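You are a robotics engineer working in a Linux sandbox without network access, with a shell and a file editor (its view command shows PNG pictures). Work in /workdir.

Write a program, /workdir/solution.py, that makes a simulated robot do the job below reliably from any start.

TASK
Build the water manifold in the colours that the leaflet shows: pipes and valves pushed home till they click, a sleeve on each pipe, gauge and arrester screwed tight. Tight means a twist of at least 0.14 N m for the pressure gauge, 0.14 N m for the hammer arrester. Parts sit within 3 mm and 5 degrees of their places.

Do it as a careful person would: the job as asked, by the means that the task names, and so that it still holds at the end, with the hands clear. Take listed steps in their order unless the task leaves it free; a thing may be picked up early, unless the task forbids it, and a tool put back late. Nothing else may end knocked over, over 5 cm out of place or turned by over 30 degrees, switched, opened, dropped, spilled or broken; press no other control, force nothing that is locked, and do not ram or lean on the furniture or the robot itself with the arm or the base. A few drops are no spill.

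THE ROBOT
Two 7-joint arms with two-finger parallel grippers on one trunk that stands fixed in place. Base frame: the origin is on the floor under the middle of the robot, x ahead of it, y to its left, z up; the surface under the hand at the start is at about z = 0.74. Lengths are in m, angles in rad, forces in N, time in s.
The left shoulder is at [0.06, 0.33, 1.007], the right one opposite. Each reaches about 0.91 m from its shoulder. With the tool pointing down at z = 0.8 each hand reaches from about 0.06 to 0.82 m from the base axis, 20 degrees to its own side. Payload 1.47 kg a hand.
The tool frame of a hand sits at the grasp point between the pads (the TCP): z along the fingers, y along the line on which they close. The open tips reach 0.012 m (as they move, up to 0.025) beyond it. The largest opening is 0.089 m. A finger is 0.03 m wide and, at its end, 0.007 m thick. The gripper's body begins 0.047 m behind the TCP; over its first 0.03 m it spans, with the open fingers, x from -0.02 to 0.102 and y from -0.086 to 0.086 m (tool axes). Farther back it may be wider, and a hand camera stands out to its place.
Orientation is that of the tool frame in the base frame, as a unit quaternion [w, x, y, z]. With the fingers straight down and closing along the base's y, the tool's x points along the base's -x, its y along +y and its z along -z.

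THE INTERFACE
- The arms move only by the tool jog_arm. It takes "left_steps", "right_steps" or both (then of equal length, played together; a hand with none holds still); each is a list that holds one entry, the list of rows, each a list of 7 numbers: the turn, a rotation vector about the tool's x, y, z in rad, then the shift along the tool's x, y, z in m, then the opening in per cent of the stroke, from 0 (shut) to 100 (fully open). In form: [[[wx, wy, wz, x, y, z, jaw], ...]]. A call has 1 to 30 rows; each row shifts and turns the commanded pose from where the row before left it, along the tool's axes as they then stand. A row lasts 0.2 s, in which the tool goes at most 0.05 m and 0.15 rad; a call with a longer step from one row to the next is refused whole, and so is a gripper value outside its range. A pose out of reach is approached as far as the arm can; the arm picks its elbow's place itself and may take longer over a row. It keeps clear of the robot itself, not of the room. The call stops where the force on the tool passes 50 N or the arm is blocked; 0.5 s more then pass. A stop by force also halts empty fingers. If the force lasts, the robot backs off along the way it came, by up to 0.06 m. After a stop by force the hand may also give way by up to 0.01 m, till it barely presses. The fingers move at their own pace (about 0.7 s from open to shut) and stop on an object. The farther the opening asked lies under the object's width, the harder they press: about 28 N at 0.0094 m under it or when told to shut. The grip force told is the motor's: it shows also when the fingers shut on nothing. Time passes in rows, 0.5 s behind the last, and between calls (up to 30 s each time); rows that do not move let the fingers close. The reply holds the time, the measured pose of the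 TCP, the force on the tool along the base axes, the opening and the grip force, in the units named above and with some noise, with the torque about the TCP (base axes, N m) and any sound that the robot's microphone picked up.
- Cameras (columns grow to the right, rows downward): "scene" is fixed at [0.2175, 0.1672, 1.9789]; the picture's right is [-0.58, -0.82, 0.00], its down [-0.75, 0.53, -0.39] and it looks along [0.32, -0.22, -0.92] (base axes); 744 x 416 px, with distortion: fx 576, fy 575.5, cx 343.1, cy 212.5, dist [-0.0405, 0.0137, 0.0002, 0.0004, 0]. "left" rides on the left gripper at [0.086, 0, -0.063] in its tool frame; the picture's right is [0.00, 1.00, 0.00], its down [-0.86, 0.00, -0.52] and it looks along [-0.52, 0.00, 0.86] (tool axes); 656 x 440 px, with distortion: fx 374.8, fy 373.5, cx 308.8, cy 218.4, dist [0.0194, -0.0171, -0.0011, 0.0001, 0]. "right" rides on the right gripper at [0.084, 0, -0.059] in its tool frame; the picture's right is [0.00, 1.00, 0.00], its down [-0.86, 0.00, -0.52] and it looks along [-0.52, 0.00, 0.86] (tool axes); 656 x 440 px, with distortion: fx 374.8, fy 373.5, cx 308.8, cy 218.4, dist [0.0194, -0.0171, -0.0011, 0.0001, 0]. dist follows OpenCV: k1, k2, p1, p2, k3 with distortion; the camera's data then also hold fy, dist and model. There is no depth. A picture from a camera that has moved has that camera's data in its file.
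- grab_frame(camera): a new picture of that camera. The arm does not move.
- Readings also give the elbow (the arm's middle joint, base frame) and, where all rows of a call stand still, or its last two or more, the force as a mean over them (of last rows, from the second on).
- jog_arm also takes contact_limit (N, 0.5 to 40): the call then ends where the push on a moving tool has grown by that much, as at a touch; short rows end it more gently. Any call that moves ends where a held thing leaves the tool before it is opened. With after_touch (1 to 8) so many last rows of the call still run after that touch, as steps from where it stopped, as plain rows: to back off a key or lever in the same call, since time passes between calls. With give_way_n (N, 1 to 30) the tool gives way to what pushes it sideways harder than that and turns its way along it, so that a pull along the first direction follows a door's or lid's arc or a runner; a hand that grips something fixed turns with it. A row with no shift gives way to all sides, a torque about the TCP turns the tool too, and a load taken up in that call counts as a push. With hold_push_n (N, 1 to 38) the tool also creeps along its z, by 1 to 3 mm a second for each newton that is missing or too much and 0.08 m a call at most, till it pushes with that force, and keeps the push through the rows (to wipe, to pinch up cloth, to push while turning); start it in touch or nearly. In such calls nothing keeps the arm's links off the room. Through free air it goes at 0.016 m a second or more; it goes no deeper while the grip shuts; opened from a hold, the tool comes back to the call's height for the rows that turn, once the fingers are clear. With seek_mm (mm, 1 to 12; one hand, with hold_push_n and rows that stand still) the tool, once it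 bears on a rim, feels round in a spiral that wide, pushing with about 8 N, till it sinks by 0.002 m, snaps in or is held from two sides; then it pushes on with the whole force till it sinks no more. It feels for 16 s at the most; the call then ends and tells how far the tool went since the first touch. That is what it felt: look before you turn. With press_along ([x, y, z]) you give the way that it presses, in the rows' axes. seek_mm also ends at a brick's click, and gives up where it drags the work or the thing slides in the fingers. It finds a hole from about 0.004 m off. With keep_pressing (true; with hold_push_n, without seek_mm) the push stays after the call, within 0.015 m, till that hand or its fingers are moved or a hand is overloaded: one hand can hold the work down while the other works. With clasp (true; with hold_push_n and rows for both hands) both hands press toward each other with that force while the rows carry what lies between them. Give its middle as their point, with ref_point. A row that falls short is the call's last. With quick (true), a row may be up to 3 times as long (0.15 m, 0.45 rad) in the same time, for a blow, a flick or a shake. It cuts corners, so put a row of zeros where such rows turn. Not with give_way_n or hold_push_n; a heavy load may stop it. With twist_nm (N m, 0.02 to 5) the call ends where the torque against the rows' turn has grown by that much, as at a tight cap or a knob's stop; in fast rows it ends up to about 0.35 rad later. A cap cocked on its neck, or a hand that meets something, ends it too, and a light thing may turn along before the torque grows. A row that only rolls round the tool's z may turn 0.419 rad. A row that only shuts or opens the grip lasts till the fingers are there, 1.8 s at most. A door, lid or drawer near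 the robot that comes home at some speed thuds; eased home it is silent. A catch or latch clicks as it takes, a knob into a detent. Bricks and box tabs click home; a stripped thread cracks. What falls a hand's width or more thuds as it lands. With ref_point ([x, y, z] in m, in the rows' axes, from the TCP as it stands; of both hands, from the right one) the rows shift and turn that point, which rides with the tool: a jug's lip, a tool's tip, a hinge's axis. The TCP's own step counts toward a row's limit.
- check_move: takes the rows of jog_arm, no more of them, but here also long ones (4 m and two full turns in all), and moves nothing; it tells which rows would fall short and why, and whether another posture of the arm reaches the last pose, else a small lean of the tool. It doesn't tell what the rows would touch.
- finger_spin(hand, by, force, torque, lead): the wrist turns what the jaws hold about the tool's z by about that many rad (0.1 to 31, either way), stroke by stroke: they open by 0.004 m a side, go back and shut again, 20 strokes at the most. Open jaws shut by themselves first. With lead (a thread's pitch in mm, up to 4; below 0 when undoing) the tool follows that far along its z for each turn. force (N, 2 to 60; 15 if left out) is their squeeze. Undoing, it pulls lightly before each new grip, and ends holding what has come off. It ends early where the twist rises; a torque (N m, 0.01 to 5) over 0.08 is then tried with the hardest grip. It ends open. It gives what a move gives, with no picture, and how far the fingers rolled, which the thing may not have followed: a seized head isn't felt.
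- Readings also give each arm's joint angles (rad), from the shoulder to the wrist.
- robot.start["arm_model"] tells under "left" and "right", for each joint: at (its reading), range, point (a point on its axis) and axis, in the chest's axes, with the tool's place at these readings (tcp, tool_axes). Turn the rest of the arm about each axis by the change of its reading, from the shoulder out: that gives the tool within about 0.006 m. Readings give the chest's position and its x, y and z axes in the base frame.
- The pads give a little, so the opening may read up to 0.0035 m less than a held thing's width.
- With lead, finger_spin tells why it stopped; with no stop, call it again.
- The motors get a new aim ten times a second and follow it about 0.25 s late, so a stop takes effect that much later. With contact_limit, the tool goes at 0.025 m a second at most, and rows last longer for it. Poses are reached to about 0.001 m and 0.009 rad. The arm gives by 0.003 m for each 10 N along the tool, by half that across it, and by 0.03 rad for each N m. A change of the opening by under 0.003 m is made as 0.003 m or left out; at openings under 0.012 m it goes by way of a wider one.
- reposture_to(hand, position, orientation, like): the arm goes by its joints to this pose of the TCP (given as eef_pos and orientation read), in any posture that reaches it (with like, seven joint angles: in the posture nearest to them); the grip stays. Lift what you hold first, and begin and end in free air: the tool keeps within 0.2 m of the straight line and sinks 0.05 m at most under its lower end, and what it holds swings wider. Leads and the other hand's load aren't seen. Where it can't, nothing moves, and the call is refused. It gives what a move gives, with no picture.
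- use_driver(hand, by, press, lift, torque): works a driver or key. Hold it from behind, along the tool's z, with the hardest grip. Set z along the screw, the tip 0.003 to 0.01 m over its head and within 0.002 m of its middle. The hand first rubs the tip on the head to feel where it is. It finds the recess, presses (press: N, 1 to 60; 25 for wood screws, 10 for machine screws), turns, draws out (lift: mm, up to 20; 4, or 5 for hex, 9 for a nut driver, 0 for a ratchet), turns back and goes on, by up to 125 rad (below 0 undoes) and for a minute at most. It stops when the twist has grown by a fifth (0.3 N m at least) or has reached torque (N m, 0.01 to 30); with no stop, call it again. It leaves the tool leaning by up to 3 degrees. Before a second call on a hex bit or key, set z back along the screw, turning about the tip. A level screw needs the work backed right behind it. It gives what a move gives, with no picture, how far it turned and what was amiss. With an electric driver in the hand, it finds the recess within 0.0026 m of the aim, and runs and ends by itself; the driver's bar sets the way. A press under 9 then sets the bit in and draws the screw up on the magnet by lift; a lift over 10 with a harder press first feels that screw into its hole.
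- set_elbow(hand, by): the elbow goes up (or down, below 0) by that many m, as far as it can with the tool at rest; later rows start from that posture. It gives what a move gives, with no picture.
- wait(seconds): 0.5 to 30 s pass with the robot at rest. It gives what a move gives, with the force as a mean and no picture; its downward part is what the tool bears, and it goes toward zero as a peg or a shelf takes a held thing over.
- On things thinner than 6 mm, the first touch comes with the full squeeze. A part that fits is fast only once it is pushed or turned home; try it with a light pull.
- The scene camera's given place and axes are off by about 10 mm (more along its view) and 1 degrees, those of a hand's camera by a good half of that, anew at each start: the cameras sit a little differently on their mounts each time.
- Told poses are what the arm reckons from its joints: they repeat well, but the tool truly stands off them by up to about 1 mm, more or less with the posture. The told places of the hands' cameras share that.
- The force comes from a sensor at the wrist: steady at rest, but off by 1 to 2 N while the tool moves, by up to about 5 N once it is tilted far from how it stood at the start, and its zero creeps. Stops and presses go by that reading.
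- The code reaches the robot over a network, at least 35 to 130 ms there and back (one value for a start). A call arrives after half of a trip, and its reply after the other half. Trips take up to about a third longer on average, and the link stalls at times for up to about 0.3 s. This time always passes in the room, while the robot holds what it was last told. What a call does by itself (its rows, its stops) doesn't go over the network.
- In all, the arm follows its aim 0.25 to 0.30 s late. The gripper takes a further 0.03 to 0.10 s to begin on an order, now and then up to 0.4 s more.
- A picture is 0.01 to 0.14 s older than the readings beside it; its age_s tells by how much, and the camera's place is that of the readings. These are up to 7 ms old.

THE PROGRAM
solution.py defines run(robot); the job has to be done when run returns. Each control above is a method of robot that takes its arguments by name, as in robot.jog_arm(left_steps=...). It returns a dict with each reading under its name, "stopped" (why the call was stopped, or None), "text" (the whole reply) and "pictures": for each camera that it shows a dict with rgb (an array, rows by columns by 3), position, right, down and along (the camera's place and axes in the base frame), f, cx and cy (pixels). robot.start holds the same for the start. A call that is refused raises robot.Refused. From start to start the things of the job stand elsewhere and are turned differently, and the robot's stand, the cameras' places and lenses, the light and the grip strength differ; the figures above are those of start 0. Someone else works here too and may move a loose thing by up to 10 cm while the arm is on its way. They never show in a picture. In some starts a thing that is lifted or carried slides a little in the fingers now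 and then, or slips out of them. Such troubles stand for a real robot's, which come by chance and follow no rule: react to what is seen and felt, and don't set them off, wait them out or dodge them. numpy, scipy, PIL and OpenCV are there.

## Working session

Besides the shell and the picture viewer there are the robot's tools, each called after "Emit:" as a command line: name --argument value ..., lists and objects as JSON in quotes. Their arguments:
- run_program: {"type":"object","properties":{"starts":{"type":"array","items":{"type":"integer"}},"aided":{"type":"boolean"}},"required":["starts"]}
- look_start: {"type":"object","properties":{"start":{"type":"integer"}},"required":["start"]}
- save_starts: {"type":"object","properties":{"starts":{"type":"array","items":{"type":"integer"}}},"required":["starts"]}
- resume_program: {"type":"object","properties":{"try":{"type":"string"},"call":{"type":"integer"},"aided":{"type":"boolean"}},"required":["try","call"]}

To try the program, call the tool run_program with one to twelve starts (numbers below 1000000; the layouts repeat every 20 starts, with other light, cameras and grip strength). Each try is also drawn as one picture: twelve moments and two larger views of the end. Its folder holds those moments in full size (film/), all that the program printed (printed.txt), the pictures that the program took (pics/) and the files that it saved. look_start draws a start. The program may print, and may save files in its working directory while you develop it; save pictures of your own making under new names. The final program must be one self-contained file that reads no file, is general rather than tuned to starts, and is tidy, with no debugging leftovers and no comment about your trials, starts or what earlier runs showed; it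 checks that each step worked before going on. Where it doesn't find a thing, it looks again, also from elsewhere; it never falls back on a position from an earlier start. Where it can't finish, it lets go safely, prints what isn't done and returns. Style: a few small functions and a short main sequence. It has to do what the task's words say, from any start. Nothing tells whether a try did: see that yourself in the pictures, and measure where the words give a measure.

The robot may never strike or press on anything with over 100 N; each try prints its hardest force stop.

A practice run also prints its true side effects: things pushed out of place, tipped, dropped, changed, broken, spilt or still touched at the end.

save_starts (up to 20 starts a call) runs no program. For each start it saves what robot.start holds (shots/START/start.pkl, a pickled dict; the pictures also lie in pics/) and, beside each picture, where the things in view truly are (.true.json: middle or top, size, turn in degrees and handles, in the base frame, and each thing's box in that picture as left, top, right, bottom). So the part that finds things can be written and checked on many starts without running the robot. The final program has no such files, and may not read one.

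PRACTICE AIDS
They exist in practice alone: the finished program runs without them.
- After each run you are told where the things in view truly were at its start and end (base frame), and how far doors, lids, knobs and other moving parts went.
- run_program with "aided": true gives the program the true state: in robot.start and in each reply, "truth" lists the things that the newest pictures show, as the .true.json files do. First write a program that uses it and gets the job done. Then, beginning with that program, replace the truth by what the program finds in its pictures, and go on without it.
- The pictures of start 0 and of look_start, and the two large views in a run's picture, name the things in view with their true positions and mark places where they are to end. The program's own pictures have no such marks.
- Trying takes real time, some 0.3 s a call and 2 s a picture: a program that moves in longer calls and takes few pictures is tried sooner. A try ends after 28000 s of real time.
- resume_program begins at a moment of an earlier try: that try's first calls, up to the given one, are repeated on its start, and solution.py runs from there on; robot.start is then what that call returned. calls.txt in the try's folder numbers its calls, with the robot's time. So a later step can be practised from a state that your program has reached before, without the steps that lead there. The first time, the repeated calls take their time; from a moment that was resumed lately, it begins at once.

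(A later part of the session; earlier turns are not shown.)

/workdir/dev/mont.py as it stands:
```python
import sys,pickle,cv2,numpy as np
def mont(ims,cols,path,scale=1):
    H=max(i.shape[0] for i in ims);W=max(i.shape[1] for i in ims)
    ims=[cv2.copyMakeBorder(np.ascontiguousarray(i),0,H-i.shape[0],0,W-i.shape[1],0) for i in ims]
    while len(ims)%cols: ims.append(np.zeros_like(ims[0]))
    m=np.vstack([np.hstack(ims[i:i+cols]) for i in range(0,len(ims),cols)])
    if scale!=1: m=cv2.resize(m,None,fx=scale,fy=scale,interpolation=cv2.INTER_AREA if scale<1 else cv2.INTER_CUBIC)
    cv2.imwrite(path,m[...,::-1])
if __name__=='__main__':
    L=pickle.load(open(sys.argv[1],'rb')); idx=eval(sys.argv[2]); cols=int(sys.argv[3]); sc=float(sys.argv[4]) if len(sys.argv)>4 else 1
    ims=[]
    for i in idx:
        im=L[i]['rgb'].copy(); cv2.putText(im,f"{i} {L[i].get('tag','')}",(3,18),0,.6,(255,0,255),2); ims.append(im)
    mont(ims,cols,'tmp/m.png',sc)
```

```bash
cd /workdir
for r in 005 006 007 008; do echo "== $r"; sed -n '/^def run/,$p' runs/${r}_start0/solution.py | cut -c1-220 | head -48; done; cat dev/model0.py | cut -c1-1500
```

```text
== 005
def run(robot):
    A = Arm(robot, 'right')
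    d = np.radians
    port = np.array([.5944, -.070, .823])
    R = lean(d(30), d(20)); pipe = np.array([.557, .083, .838])
    A.post(pipe + .12 * UP, R); A.grip(.034)
    A.go(pipe - .005 * UP); A.shot('pre'); A.grip(0); A.go(pipe + .1 * UP); A.shot('held')
    R = lean(d(20), d(20))
    A.post(port + [0, 0, .085 + .03], R); A.go(port + [0, 0, .085 + .004]); A.shot('over')
    A.go(A.p - .03 * UP, step=.004, contact_limit=6); A.shot()
    push(A, 30); A.shot(); push(A, 36); 
    A.go(A.p + .004 * UP, step=.002, still=3)
    A.grip(.034); A.go(A.p + .08 * UP); A.shot('pipe in')
    truth(robot.grab_frame(camera='scene'), 'pipe')
    # sleeve
    R = lean(d(40), d(15)); s = np.array([.396, -.010, .74])
    A.post(s + .2 * UP, R); A.grip(.045); h = low(R) + .002
    A.go(s + h * UP); A.shot('sl'); A.grip(0); A.go(s + .2 * UP); A.shot('held')
    A.post([.5944, -.070, .93 + h], lean(d(25), d(15))); A.go([.5944, -.070, .90 + h]); A.shot('over')
    A.go(A.p - .06 * UP, step=.005, contact_limit=4); A.shot()
    A.grip(.034); A.go(A.p + .1 * UP); A.shot('sleeve on')
    truth(robot.grab_frame(camera='scene'), 'sleeve')
    # valve
    v = np.array([.454, -.313, .74]); R = lean(d(-77), d(45)); h = low(R) + .002
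    corner = R @ [-.015, 0, .022]; corner[2] = 0
    g = v - corner + h * UP
    A.post(g + .15 * UP, R); A.grip(.06); A.go(g); A.shot('valve'); A.grip(0); A.shot('grip'); A.go(g + .15 * UP); A.shot('held')
    truth(robot.grab_frame(camera='scene'), 'valve')
    rel = R.T @ (v + .0135 * UP - g)
    R2 = lean(d(-100), d(-45)); g2 = np.array([.42, -.2, .775]) - R2 @ rel
    A.post(g2 + .12 * UP, R2); A.shot('turned'); A.go(g2 + .006 * UP); A.go(g2 - .005 * UP, step=.002, contact_limit=3); A.shot('down')
    A.grip(.06); A.go(A.p + .1 * UP); A.shot('stood')
    truth(robot.grab_frame(camera='scene'), 'valve')
== 006
def run(robot):
    A = Arm(robot, 'right'); B = Arm(robot, 'left')
    d = np.radians
    A.go(A.p + .12 * UP)
    R = lean(d(40), d(15)); s = np.array([.417, .007, .74])
    A.post(s + .2 * UP, R); A.grip(.045); h = low(R) + .002
    A.go(s + h * UP); A.shot('sl'); A.grip(0); A.go(s + .2 * UP); A.shot('held')
    A.post([.5948, -.070, .92 + h], lean(d(25), d(15))); A.go([.5948, -.070, .895 + h]); A.shot('over')
    A.go(A.p - .06 * UP, step=.005, contact_limit=4); A.shot()
    A.grip(.034); A.go(A.p + .12 * UP); A.shot('sleeve on')
    truth(robot.grab_frame(camera='scene'), 'sleeve')
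    v = np.array([.4288, -.2012, .81]); R = lean(d(-25), d(15))
    A.post(v + .15 * UP, R); A.grip(.05); A.go(v - .012 * UP); A.shot('valve'); A.grip(0); A.go(v + .2 * UP); A.shot('held')
    A.post([.5948, -.070, .891 + .058 + .03], lean(0, d(15))); A.go(A.p - .025 * UP); A.shot('over')
    A.go(A.p - .035 * UP, step=.004, contact_limit=8); A.shot()
    for k in range(6):
        A.jog([[0, 0, 0, *(A.R.T @ [0, 0, -.001]), 0]] * 3 + [[0] * 7] * 2); A.report('down', A.p, A.R)
        if 'snap' in A.r['text']: break
    A.go(A.p + .006 * UP); A.grip(.04); A.go(A.p + .1 * UP); A.shot('valve on')
    truth(robot.grab_frame(camera='scene'), 'valve')
    A.post([.45, -.35, 1.0], lean(0, d(20)))
    # gauge to the middle
    g = np.array([.7556, .1364, .74]); R = lean(d(-15), d(20))
    B.post(g + .25 * UP, R); B.grip(.075); B.go(g + .045 * UP); B.shot('gauge'); B.grip(0); B.go(g + .25 * UP); B.shot('held')
    B.post([.45, -.08, .99], lean(d(-45), d(20))); B.go([.45, -.08, .79]); B.go([.45, -.08, .78], step=.002, contact_limit=2.5); B.grip(.07); B.go(B.p + .15 * UP); B.shot('put')
    B.post([.45, .35, 1.0], lean(0, d(20)))
    A.post([.45, -.08, .95], lean(0, 0)); A.grip(.075); A.shot(); A.go([.45, -.08, .788]); A.shot('gauge'); A.grip(0); A.go([.45, -.08, 1.0]); A.shot('held')
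    A.post([.5944, -.265, 1.0], lean(0, 0)); A.go([.5944, -.265, .812 + .048 + .005]); A.shot('over'); A.go(A.p - .025 * UP, step=.003, contact_limit=5); A.shot('touch')
== 007
def run(robot):
    A = Arm(robot, 'right'); B = Arm(robot, 'left'); A.jaw = 0
    d = np.radians
    A.go([.5946, -.265, .8546], still=3)
    push(A, 4, rows=8); A.cp = A.p
    A.shot('in')
    for k in range(3):
        spin(A, by=3.0, lead=1.4, torque=.2); A.shot('spin')
    spin(A, by=25, lead=1.4, torque=.2); A.shot('spin')
    spin(A, by=3, lead=1.4, torque=.25); A.shot('spin')
    A.go(A.p + .1 * UP); A.shot()
    print([t for t in A.r.get('truth', [])])
== 008
def run(robot):
    A = Arm(robot, 'right'); B = Arm(robot, 'left')
    d = np.radians
    A.go(A.p + .08 * UP); A.post([.45, -.35, 1.0], lean(0, d(20)))
    tip = np.array([.6746, .1625, .753]); a = unit([.0037, .1044, 0])
    R = lean(np.arctan2(-a[1], -a[0]), d(45)); h = low(R) + .002
    corner = R @ [-.015, 0, .022]; corner[2] = 0
    g = tip + a * .07 - corner; g[2] = .74 + h
    B.post(g + .2 * UP, R); B.grip(.04); B.go(g, step=.02, contact_limit=6); B.shot('arr'); B.grip(0); B.go(g + .2 * UP); B.shot('held')
    rel = R.T @ (tip - g); spot = np.array([.43, -.03, .74])
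    R2 = lean(d(-130), d(-45)); g2 = spot - R2 @ rel
    B.post(g2 + .15 * UP, R2); B.go(g2 + .005 * UP); B.go(g2 - .005 * UP, step=.002, contact_limit=3); B.shot('down')
    B.grip(.05); B.go(B.p + .1 * UP); B.shot('stood')
    B.post([.45, .35, 1.0], lean(0, d(20)))
    A.post(spot + .2 * UP, lean(0, 0)); A.grip(.05); A.shot(); A.go(spot + .095 * UP, step=.02, contact_limit=4); A.shot('arr'); A.grip(0); A.go(spot + .25 * UP); A.shot('held')
    port = np.array([.6846, -.265, .812])
    A.go([.55, -.265, 1.0]); A.post(port + .15 * UP, lean(0, 0)); A.go(port + .1 * UP, still=3); A.shot('over'); A.go(port + .08 * UP, step=.003, contact_limit=5); A.shot('touch')
    push(A, 6, seek=3, rows=3); A.shot('seek')
    spin(A, by=31, lead=1.0, torque=.25); A.shot('spin')
    A.go(A.p + .1 * UP); A.shot()
START0 = {'arm_model': {'left': {'at': [-0.0274, 0.15917, -0.51993, 1.79786, 0.0843, 1.20672, 2.5693], 'range': [[-3.05433, 3.05433], [-2.02458, 2.05949], [-3.05433, 3.05433], [-0.05236, 3.15905], [-3.05433, 3.05433], [-1.65806, 3.10669], [-3.05433, 3.05433]], 'point': [[0.06, 0.33, 0.0], [0.06, 0.33, 0.0], [0.1064, 0.3313, 0.2893], [0.1507, 0.3586, 0.2821], [0.4464, 0.5413, 0.2322], [0.4464, 0.5413, 0.2322], [0.5103, 0.5824, 0.1352]], 'axis': [[0.0, 0.0, -1.0], [-0.0275, 0.9996, 0.0], [-0.1585, -0.0044, -0.9874], [-0.5142, 0.854, 0.0788], [-0.7856, -0.5059, 0.3563], [-0.5414, 0.8408, 0.0001], [0.0003, 0.0001, 1.0]], 'slides': [False, False, False, False, False, False, False], 'tcp': [0.5102, 0.5824, -0.0146], 'tool_axes': [[-1.0, 0.0002, 0.0003], [0.0002, 1.0, -0.0001], [-0.0003, -0.0001, -1.0]]}, 'right': {'at': [-1.03219, -0.636, 0.81228, 2.24711, 0.45518, 1.38544, 2.72184], 'range': [[-3.05433, 3.05433], [-2.02458, 2.05949], [-3.05433, 3.05433], [-0.05236, 3.15905], [-3.05433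, 3.05433], [-1.65806, 3.10669], [-3.05433, 3.05433]], 'point': [[0.06, -0.33, 0.0], [0.06, -0.33, 0.0], [-0.0293, -0.1806, 0.2357], [0.0183, -0.186, 0.2572], [0.3515, -0.2969, 0.2623], [0.3515, -0.2969, 0.2623], [0.4209, -0.3277, 0.1652]], 'axis': [[0.0, 0.0, 1.0], [0.8584, 0.513, 0.0], [-0.3047, 0.5099, 0.8045], [0.2909, 0.8541, -0.4311], [0.898, -0.3992, -0.1849], [0.4064, 0.9137, 0.001], [-0.0001, 0.0011, -1.0]], 'slides': [False, False, False, False, False, False, False], 'tcp': [0.4209, -0.3275,
```

```bash
cd /workdir && ls runs/008_start0/film runs/006_start0/film; cut -c1-260 runs/005_start0/printed.txt | head -70
```

```text
runs/006_start0/film:
00_0s.png
01_12s.png
02_29s.png
03_42s.png
04_56s.png
05_68s.png
06_78s.png
07_90s.png
08_103s.png
09_113s.png
10_135s.png
11_145s.png

runs/008_start0/film:
00_143s.png
01_155s.png
02_179s.png
03_203s.png
04_273s.png
05_288s.png
06_288s.png
07_304s.png
08_321s.png
09_353s.png
10_416s.png
11_418s.png
3.5 right post [0.557  0.0832 0.9582] err [0.  0.2 0.2] [-0.12 -0.07  0.11] F [0.2 0.  0.2] [ 0.01  0.03 -0.01] o 0.089 0.1 [ 0.5  0.4  0.2  1.7 -0.2  0.7  0.3] 
4.7 right grip [0.5569 0.0829 0.9577] err [0. 0. 0.] [0. 0. 0.] F [-0.1 -0.1  0.1] [0.02 0.   0.  ] o 0.0339 0.2  
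6.0 right go [0.5569 0.0839 0.834 ] err [-0.1  0.9  1. ] [ 0.03 -0.11 -0.01] F [-0.5  0.1  0.1] [ 0.01 -0.04  0.  ] o 0.0339 0.1  
7.3 right grip [0.5568 0.0834 0.8334] err [0. 0. 0.] [0. 0. 0.] F [ 0.3 -0.3  0. ] [0.05 0.05 0.01] o 0.0157 28.3  
8.5 right go [0.5569 0.0823 0.9376] err [-0.1 -0.7 -0.4] [-0.03  0.11  0.01] F [ 0.5 -0.5 -0.1] [0.07 0.08 0.03] o 0.0157 28.0  
10.5 right post [ 0.5939 -0.0691  0.9376] err [-0.5  0.9 -0.4] [-0.04  0.23 -0.11] F [ 0.3 -0.3 -0.1] [0.04 0.05 0.01] o 0.0157 28.3 [ 0.3  0.2  0.2  2.  -0.1  0.6  0.2] 
12.1 right go [ 0.5946 -0.0709  0.913 ] err [ 0.2 -0.9  1. ] [0. 0. 0.] F [ 0.  -0.1  0.2] [ 0.03  0.02 -0.01] o 0.0157 27.7  
14.6 right go [ 0.5948 -0.0705  0.8879] err [0.2 0.4 4.9] [ 0.48 -0.14  0.07] F [-0.1  0.8  1.4] [0.07 0.05 0.  ] o 0.0157 27.6  ["stopped in row 8 (right hand): the force on the tool changed by as much as was asked; the commanded pose now lies on the row's li
17.3 right push [ 0.5962 -0.069   0.887 ] err [0. 0. 0.] [0. 0. 0.] F [-11.1  -4.4  30.8] [-0.03  0.47  0.02] o 0.0157 28.0  
20.1 right push [ 0.5971 -0.0685  0.8807] err [0. 0. 0.] [0. 0. 0.] F [-7.4 -2.2 27. ] [-0.04  0.25  0.09] o 0.0157 28.0  ['heard: snap']
21.9 right go [ 0.5971 -0.0685  0.8797] err [ 0.  0. -5.] [ 0.13 -0.09  0.02] F [-5.3 -0.1 20.5] [ 0.03  0.08 -0.01] o 0.0157 28.1  
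24.2 right grip [ 0.5966 -0.0687  0.8797] err [0. 0. 0.] [0. 0. 0.] F [ 0.1 -0.4  0. ] [0.06 0.02 0.01] o 0.0336 0.0  
25.2 right go [ 0.5963 -0.0703  0.9426] err [ -0.3  -1.6 -17.1] [-0.72  1.19 -0.45] F [ 0.4 -0.1 -0.7] [0.01 0.06 0.  ] o 0.0336 0.0  
[([0.557, 0.179, 0.793], -90.0, 0), ([0.557, 0.131, 0.793], -90.0, 0), ([0.595, -0.07, 0.846], -101.0, 0), ([0.613, 0.179, 0.793], -90.0, 0), ([0.613, 0.131, 0.793], -90.0, 0), ([0.613, 0.083, 0.793], -90.0, 0)]
27.5 right post [ 0.397  -0.0097  0.9404] err [1.  0.3 0.4] [-0.12  0.03  0.22] F [ 0.5 -0.2  0.1] [0.04 0.08 0.  ] o 0.0336 0.0 [ 0.4 -0.2  0.3  2.4  0.1  0.7  0. ] 
29.3 right grip [ 0.3965 -0.0106  0.9402] err [0. 0. 0.] [0. 0. 0.] F [0.5 0.  0. ] [ 0.01  0.08 -0.01] o 0.0445 0.1  
30.7 right go [ 0.3969 -0.0038  0.7767] err [0.9 6.2 7.6] [ 0.97 -0.39  0.21] F [0.  3.5 9.6] [ 0.03  0.15 -0.04] o 0.0464 2.5  
32.9 right grip [ 0.3948 -0.0077  0.7809] err [0. 0. 0.] [0. 0. 0.] F [-8.9 -8.8 26.5] [0.22 0.05 0.1 ] o 0.0198 26.0  
34.1 right go [ 0.397  -0.0099  0.848 ] err [  1.    0.1 -92. ] [-0.6   0.78 -0.4 ] F [ 0.1 -0.2  0.1] [0.03 0.02 0.  ] o 0.0 20.4  ['stopped in row 3 (right hand): the held thing left the tool; the commanded pose is now the measured one']
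36.7 right post [ 0.5937 -0.0696  0.9589] err [-0.7  0.4 -0.2] [-0.14  0.02 -0.08] F [ 0.2 -0.4  0.2] [0.06 0.06 0.01] o 0.0 21.0 [ 0.2  0.2  0.2  1.8 -0.1  0.8  0.1] 
37.5 right go [ 0.595  -0.0691  0.9312] err [0.6 0.9 2.1] [ 0.02 -0.11 -0.  ] F [ 0.7 -0.4  1. ] [0.06 0.13 0.01] o 0.0 21.0  
39.1 right go [ 0.5943 -0.0692  0.9173] err [-0.7 -0.1 46.1] [-0.05  0.22  0.01] F [-0.4 -0.7  0.6] [0.03 0.07 0.01] o 0.0 22.0  ["stopped in row 5 (right hand): the force on the tool changed by as much as was asked; the commanded pose now lies on the row's li
41.3 right grip [ 0.5953 -0.0698  0.9175] err [0. 0. 0.] [0. 0. 0.] F [ 0.3 -0.2 -0.1] [0.04 0.04 0.  ] o 0.0339 0.0  
42.5 right go [ 0.5947 -0.0707  1.0164] err [-0.6 -0.9 -1.1] [0. 0. 0.] F [ 0.2  0.  -0.3] [ 0.01  0.03 -0.02] o 0.0339 0.0  
[([0.749, 0.05, 0.75], 14.0, 0), ([0.417, 0.007, 0.75], -4.0, 0), ([0.823, 0.088, 0.75], -155.0, 0), ([0.478, 0.125, 0.75], 135.0, 0), ([0.773, -0.068, 0.75], 179.0, 0), ([0.677, 0.144, 0.75], -56.0, 0)]
46.0 right post [ 0.4524 -0.3084  0.9197] err [-0.5 -0.2  0.1] [0.22 0.08 0.08] F [0.4 0.  0.1] [ 0.    0.06 -0.01] o 0.0339 0.1 [ 0.3 -0.1  0.1  2.4 -0.8  1.2  2.3] 
47.2 right grip [ 0.4525 -0.3082  0.9196] err [0. 0. 0.] [0. 0. 0.] F [ 0.4 -0.2 -0.2] [ 0.    0.05 -0.01] o 0.0602 0.1  
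48.8 right go [ 0.4533 -0.3088  0.7693] err [ 0.4 -0.6 -0.3] [-0.18 -0.05 -0.07] F [ 0.2 -0.1  0.2] [0.02 0.04 0.02] o 0.0602 0.0  
50.6 right grip [ 0.4529 -0.3087  0.7697] err [0. 0. 0.] [0. 0. 0.] F [ 0.1 -0.1  0.2] [0.02 0.04 0.01] o 0.0429 27.4  
52.4 right go [ 0.4529 -0.3079  0.9202] err [0.  0.3 0.6] [-0.08  0.07 -0.03] F [ 0.3  0.1 -1.2] [-0.03  0.05  0.  ] o 0.0429 27.5  
[([0.441, -0.405, 0.751], 2.0, 90), ([0.609, -0.52, 0.751], -158.0, 90), ([0.455, -0.312, 0.902], -167.0, 90), ([0.768, -0.196, 0.751], -58.0, 90)]
55.7 right post [ 0.4171 -0.2158  0.9004] err [-0.1  0.   0.5] [ 0.05 -0.06 -0.03] F [ 0.1 -0.2 -1.2] [ 0.01  0.02 -0.03] o 0.0429 27.7 [-0.  -0.2 -0.   2.6  1.   1.   1. ] 
57.0 right go [ 0.4174 -0.2166  0.7853] err [ 0.2 -0.8 -0.6] [-0.09 -0.13  0.12] F [ 0.7 -0.3 -1.2] [0.02 0.07 0.03] o 0.0429 27.7  
59.0 right go [ 0.417  -0.2159  0.7781] err [-0.2 -0.1  3.2] [-0.06  0.14 -0.12] F [ 0.5 -0.8  0.6] [0.   0.09 0.04] o 0.0429 28.0  ["stopped in row 6 (right hand): the force on the tool changed by as much as was asked; the commanded pose now lies on the row's
60.1 right grip [ 0.417  -0.2159  0.7781] err [0. 0. 0.] [0. 0. 0.] F [ 0.4 -0.2  0.2] [0.01 0.04 0.01] o 0.0602 0.2  
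61.4 right go [ 0.4168 -0.216   0.8777] err [-0.2 -0.1 -0.4] [-0.03 -0.03  0.08] F [0.2 0.2 0.1] [-0.02  0.02 -0.03] o 0.0602 0.1  
[([0.609, -0.52, 0.751], -158.0, 90), ([0.422, -0.198, 0.775], -115.0, 0), ([0.768, -0.196, 0.751], -58.0, 90), ([0.617, -0.41, 0.751], 120.0, 90)]
```

```bash
cd /workdir && python3 -c "
import cv2,sys
sys.path.insert(0,'dev')
from mont import mont
ims=[cv2.imread(f)[...,::-1] for f in ['runs/008_start0/film/05_288s.png','runs/008_start0/film/09_353s.png','runs/006_start0/film/04_56s.png','runs/006_start0/film/07_90s.png']]
print(ims[0].shape)
mont(ims,2,'tmp/m.png')"; cut -c1-330 runs/006_start0/printed.txt | sed -n 5,32p; cut -c1-420 runs/008_start0/printed.txt | tail -8; sed -n '/^def push/,/^def run/p' runs/008_start0/solution.py
```

```text
(400, 640, 3)
69.3 right grip [0.4161 0.0066 0.7683] err [0. 0. 0.] [0. 0. 0.] F [ 0.2 -0.2  0.3] [0.03 0.04 0.  ] o 0.023 28.3  
70.9 right go [0.4164 0.0071 0.9407] err [-0.6  0.1  0.7] [0. 0. 0.] F [ 0.4 -0.1  0.4] [ 0.    0.08 -0.01] o 0.023 28.1  
73.1 right post [ 0.5938 -0.0686  0.9493] err [-1.   1.4  0.2] [-0.06  0.04  0.15] F [ 0.6 -0.1 -0.2] [0.02 0.08 0.  ] o 0.023 27.8 [ 0.3  0.3  0.2  1.9 -0.1  0.8  0.1] 
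74.7 right go [ 0.5957 -0.0713  0.9243] err [ 0.9 -1.3  0.2] [0.11 0.02 0.01] F [ 0.7  0.  -0.1] [0.01 0.11 0.  ] o 0.023 27.9  
76.1 right go [ 0.5964 -0.0707  0.9192] err [ 0.7  0.6 54.9] [0. 0. 0.] F [0.6 0.  0.3] [0.02 0.08 0.  ] o 0.023 27.4  ["stopped in row 3 (right hand): the force on the tool changed by as much as was asked; the commanded pose now lies on the row's line, as far along as the tool got"]
77.2 right grip [ 0.5964 -0.0708  0.9192] err [0. 0. 0.] [0. 0. 0.] F [ 0.9  0.  -0.2] [0.01 0.12 0.  ] o 0.0339 0.0  
78.5 right go [ 0.5954 -0.0714  1.039 ] err [-1.  -0.6 -0.2] [-0.02  0.11  0.  ] F [ 0.5 -0.2  0. ] [ 0.03  0.08 -0.01] o 0.0339 0.0  
[([0.749, 0.05, 0.75], 14.0, 0), ([0.595, -0.071, 0.835], -18.0, 0), ([0.823, 0.088, 0.75], -155.0, 0), ([0.478, 0.125, 0.75], 135.0, 0), ([0.773, -0.068, 0.75], 179.0, 0), ([0.677, 0.144, 0.75], -56.0, 0)]
80.4 right post [ 0.4284 -0.2013  0.9602] err [-0.4 -0.1  0.2] [ 0.08 -0.2   0.2 ] F [ 0.6  0.3 -0.2] [-0.04  0.1  -0.02] o 0.0339 0.0 [ 0.  -0.4  0.4  2.5 -0.1  0.8  0.9] 
81.4 right grip [ 0.4289 -0.2006  0.96  ] err [0. 0. 0.] [0. 0. 0.] F [ 0.2 -0.1  0.4] [ 0.02  0.06 -0.01] o 0.0499 0.1  
82.9 right go [ 0.4287 -0.2007  0.7982] err [-0.1  0.5  0.2] [ 0.29  0.05 -0.31] F [0.5 0.3 0.4] [-0.02  0.09 -0.02] o 0.0499 0.1  
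84.2 right grip [ 0.4286 -0.2012  0.7981] err [0. 0. 0.] [0. 0. 0.] F [ 0.3 -0.1  0. ] [0.01 0.04 0.  ] o 0.0269 27.5  
86.0 right go [ 0.4283 -0.2005  1.0103] err [-0.5  0.7  0.3] [-0.04 -0.11  0.11] F [ 0.   0.  -0.1] [0. 0. 0.] o 0.0 22.5  ['heard: thud', 'stopped in row 5 (right hand): the held thing left the tool; the commanded pose is now the measured one']
88.5 right post [ 0.5945 -0.0707  0.9789] err [-0.3 -0.7 -0.1] [-0.03 -0.06  0.23] F [ 0.4 -0.2  0. ] [0.05 0.07 0.  ] o 0.0 22.7 [ 0.4  0.2  0.1  1.8 -0.2  0.9  0.6] 
90.2 right go [ 0.5949 -0.07    0.9544] err [0.4 0.7 0.5] [0. 0. 0.] F [0.3 0.1 0.3] [-0.01  0.07 -0.01] o 0.0 22.9  
92.7 right go [ 0.595  -0.0701  0.9186] err [ 0.1 -0.1 -0.8] [0. 0. 0.] F [ 0.3 -0.3  0.4] [0.05 0.08 0.  ] o 0.0 22.5  
94.5 right down [ 0.5954 -0.0698  0.9174] err [0. 0. 0.] [0. 0. 0.] F [-0.4 -0.3  3. ] [0.01 0.07 0.  ] o 0.0 22.3  
96.1 right down [ 0.5956 -0.0697  0.9173] err [0. 0. 0.] [0. 0. 0.] F [-2.6 -1.5  7.7] [-0.05  0.17  0.01] o 0.0 21.7  
97.7 right down [ 0.5958 -0.0696  0.9173] err [0. 0. 0.] [0. 0. 0.] F [-4.7 -2.8 11.8] [-0.06  0.24  0.02] o 0.0 21.6  
99.3 right down [ 0.5958 -0.0695  0.9173] err [0. 0. 0.] [0. 0. 0.] F [-5.5 -3.5 15.5] [-0.08  0.34  0.02] o 0.0 22.2  
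101.0 right down [ 0.5956 -0.0695  0.9173] err [0. 0. 0.] [0. 0. 0.] F [-4.6 -3.8 19.1] [-0.07  0.38  0.02] o 0.0 22.0  
102.6 right down [ 0.5958 -0.0694  0.9172] err [0. 0. 0.] [0. 0. 0.] F [-6.6 -4.5 22.8] [-0.14  0.39  0.02] o 0.0 21.6  
103.4 right go [ 0.5955 -0.0696  0.9173] err [-0.3 -0.2 -5.9] [ 0.02  0.11 -0.11] F [-3.6 -3.1 14.7] [-0.04  0.24  0.01] o 0.0 22.1  
105.5 right grip [ 0.5951 -0.0699  0.9174] err [0. 0. 0.] [0. 0. 0.] F [ 0.2 -0.4  0.1] [0.06 0.04 0.01] o 0.04 0.0  
106.7 right go [ 0.5951 -0.0692  1.0065] err [  0.    0.7 -10.9] [-0.02  0.11  0.11] F [0.3 0.1 0.2] [-0.02  0.04 -0.01] o 0.04 0.1  
[([0.441, -0.405, 0.751], 2.0, 90), ([0.609, -0.52, 0.751], -158.0, 90), ([0.318, -0.087, 0.751], 53.0, 90), ([0.768, -0.196, 0.751], -58.0, 90)]
108.7 right post [ 0.4497 -0.3504  1.    ] err [-0.3 -0.4  0. ] [ 0.23 -0.04  0.04] F [0.6 0.2 0.2] [-0.04  0.12 -0.02] o 0.04 0.1 [-0.  -0.5 -0.   2.6  0.   0.8 -0.1] 
112.4 left post [0.7563 0.1362 0.9897] err [ 0.7 -0.2 -0.3] [-0.03  0.01 -0.06] F [-0.3  0.1 -0.2] [-0.02 -0.05  0.  ] o 0.089 0.0 [ 0.2  0.6  0.1  1.2 -0.1  1.   0. ] 
330.2 right go [ 0.5504 -0.2647  1.0006] e [0.4 0.3 0.6] F [ 0.6  0.2 -0.6] [-0.01  0.09  0.  ] o 0.0262 28.0  
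331.9 right post [ 0.6854 -0.2653  0.961 ] e [ 0.8 -0.3 -1. ] F [ 0.6  0.2 -0.9] [-0.04  0.09  0.01] o 0.0262 27.8 [ 0.1  0.6  0.   1.3 -0.   1.3  0.1] 
333.5 right go [ 0.6842 -0.2651  0.9122] e [-0.4 -0.1  0.2] F [ 0.5  0.1 -0.7] [-0.01  0.08  0.01] o 0.0262 27.6  
335.4 right go [ 0.686  -0.264   0.9019] e [1.4 1.  9.9] F [3.3 1.5 0.4] [-0.02  0.08 -0.02] o 0.0262 27.6  stopped in row 6 (right hand): touch
352.9 right push [ 0.6864 -0.2638  0.9018] e [0. 0. 0.] F [ 0.4 -0.4  5. ] [-0.12  0.01 -0.1 ] o 0.0262 28.2  the right tool went since the first touch: [0.0005, 0.0002, -0.0002]
416.4 right spin [ 0.6854 -0.2633  0.9003] e [0. 0. 0.] F [ 0.6 -0.2 -0.3] [0.03 0.1  0.01] o 0.0403 0.0  fingers rolled: 18.675 | strokes: 7
[ 0.431  0.663 -0.464  1.365  0.302  1.199  2.847]
417.9 right go [ 0.6844 -0.2632  1.0001] e [-1.   0.1 -0.2] F [0.5 0.2 0.1] [-0.03  0.1   0.02] o 0.0403 0.1  
def push(A, n, seek=None, rows=10, **kw):
    if seek: kw['seek_mm'] = seek
    A.jog([[0] * 6 + [A.jaw]] * rows, hold_push_n=n, press_along=(A.R.T @ [0, 0, -1]).tolist(), **kw); A.report('push', A.p, A.R)
def truth(r, name):
    print([(t['centre'], t['yaw'], t['tilt']) for t in r.get('truth', []) if name in t['name']])
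UP = np.array([0, 0, 1.])

def spin(A, **kw):
    A.take(A.robot.finger_spin(hand=A.name, **kw)); A.cp, A.cR = A.p, A.R; A.jaw = A.open / .00089; A.report('spin', A.p, A.R); print(A.q)

def run(robot):
```

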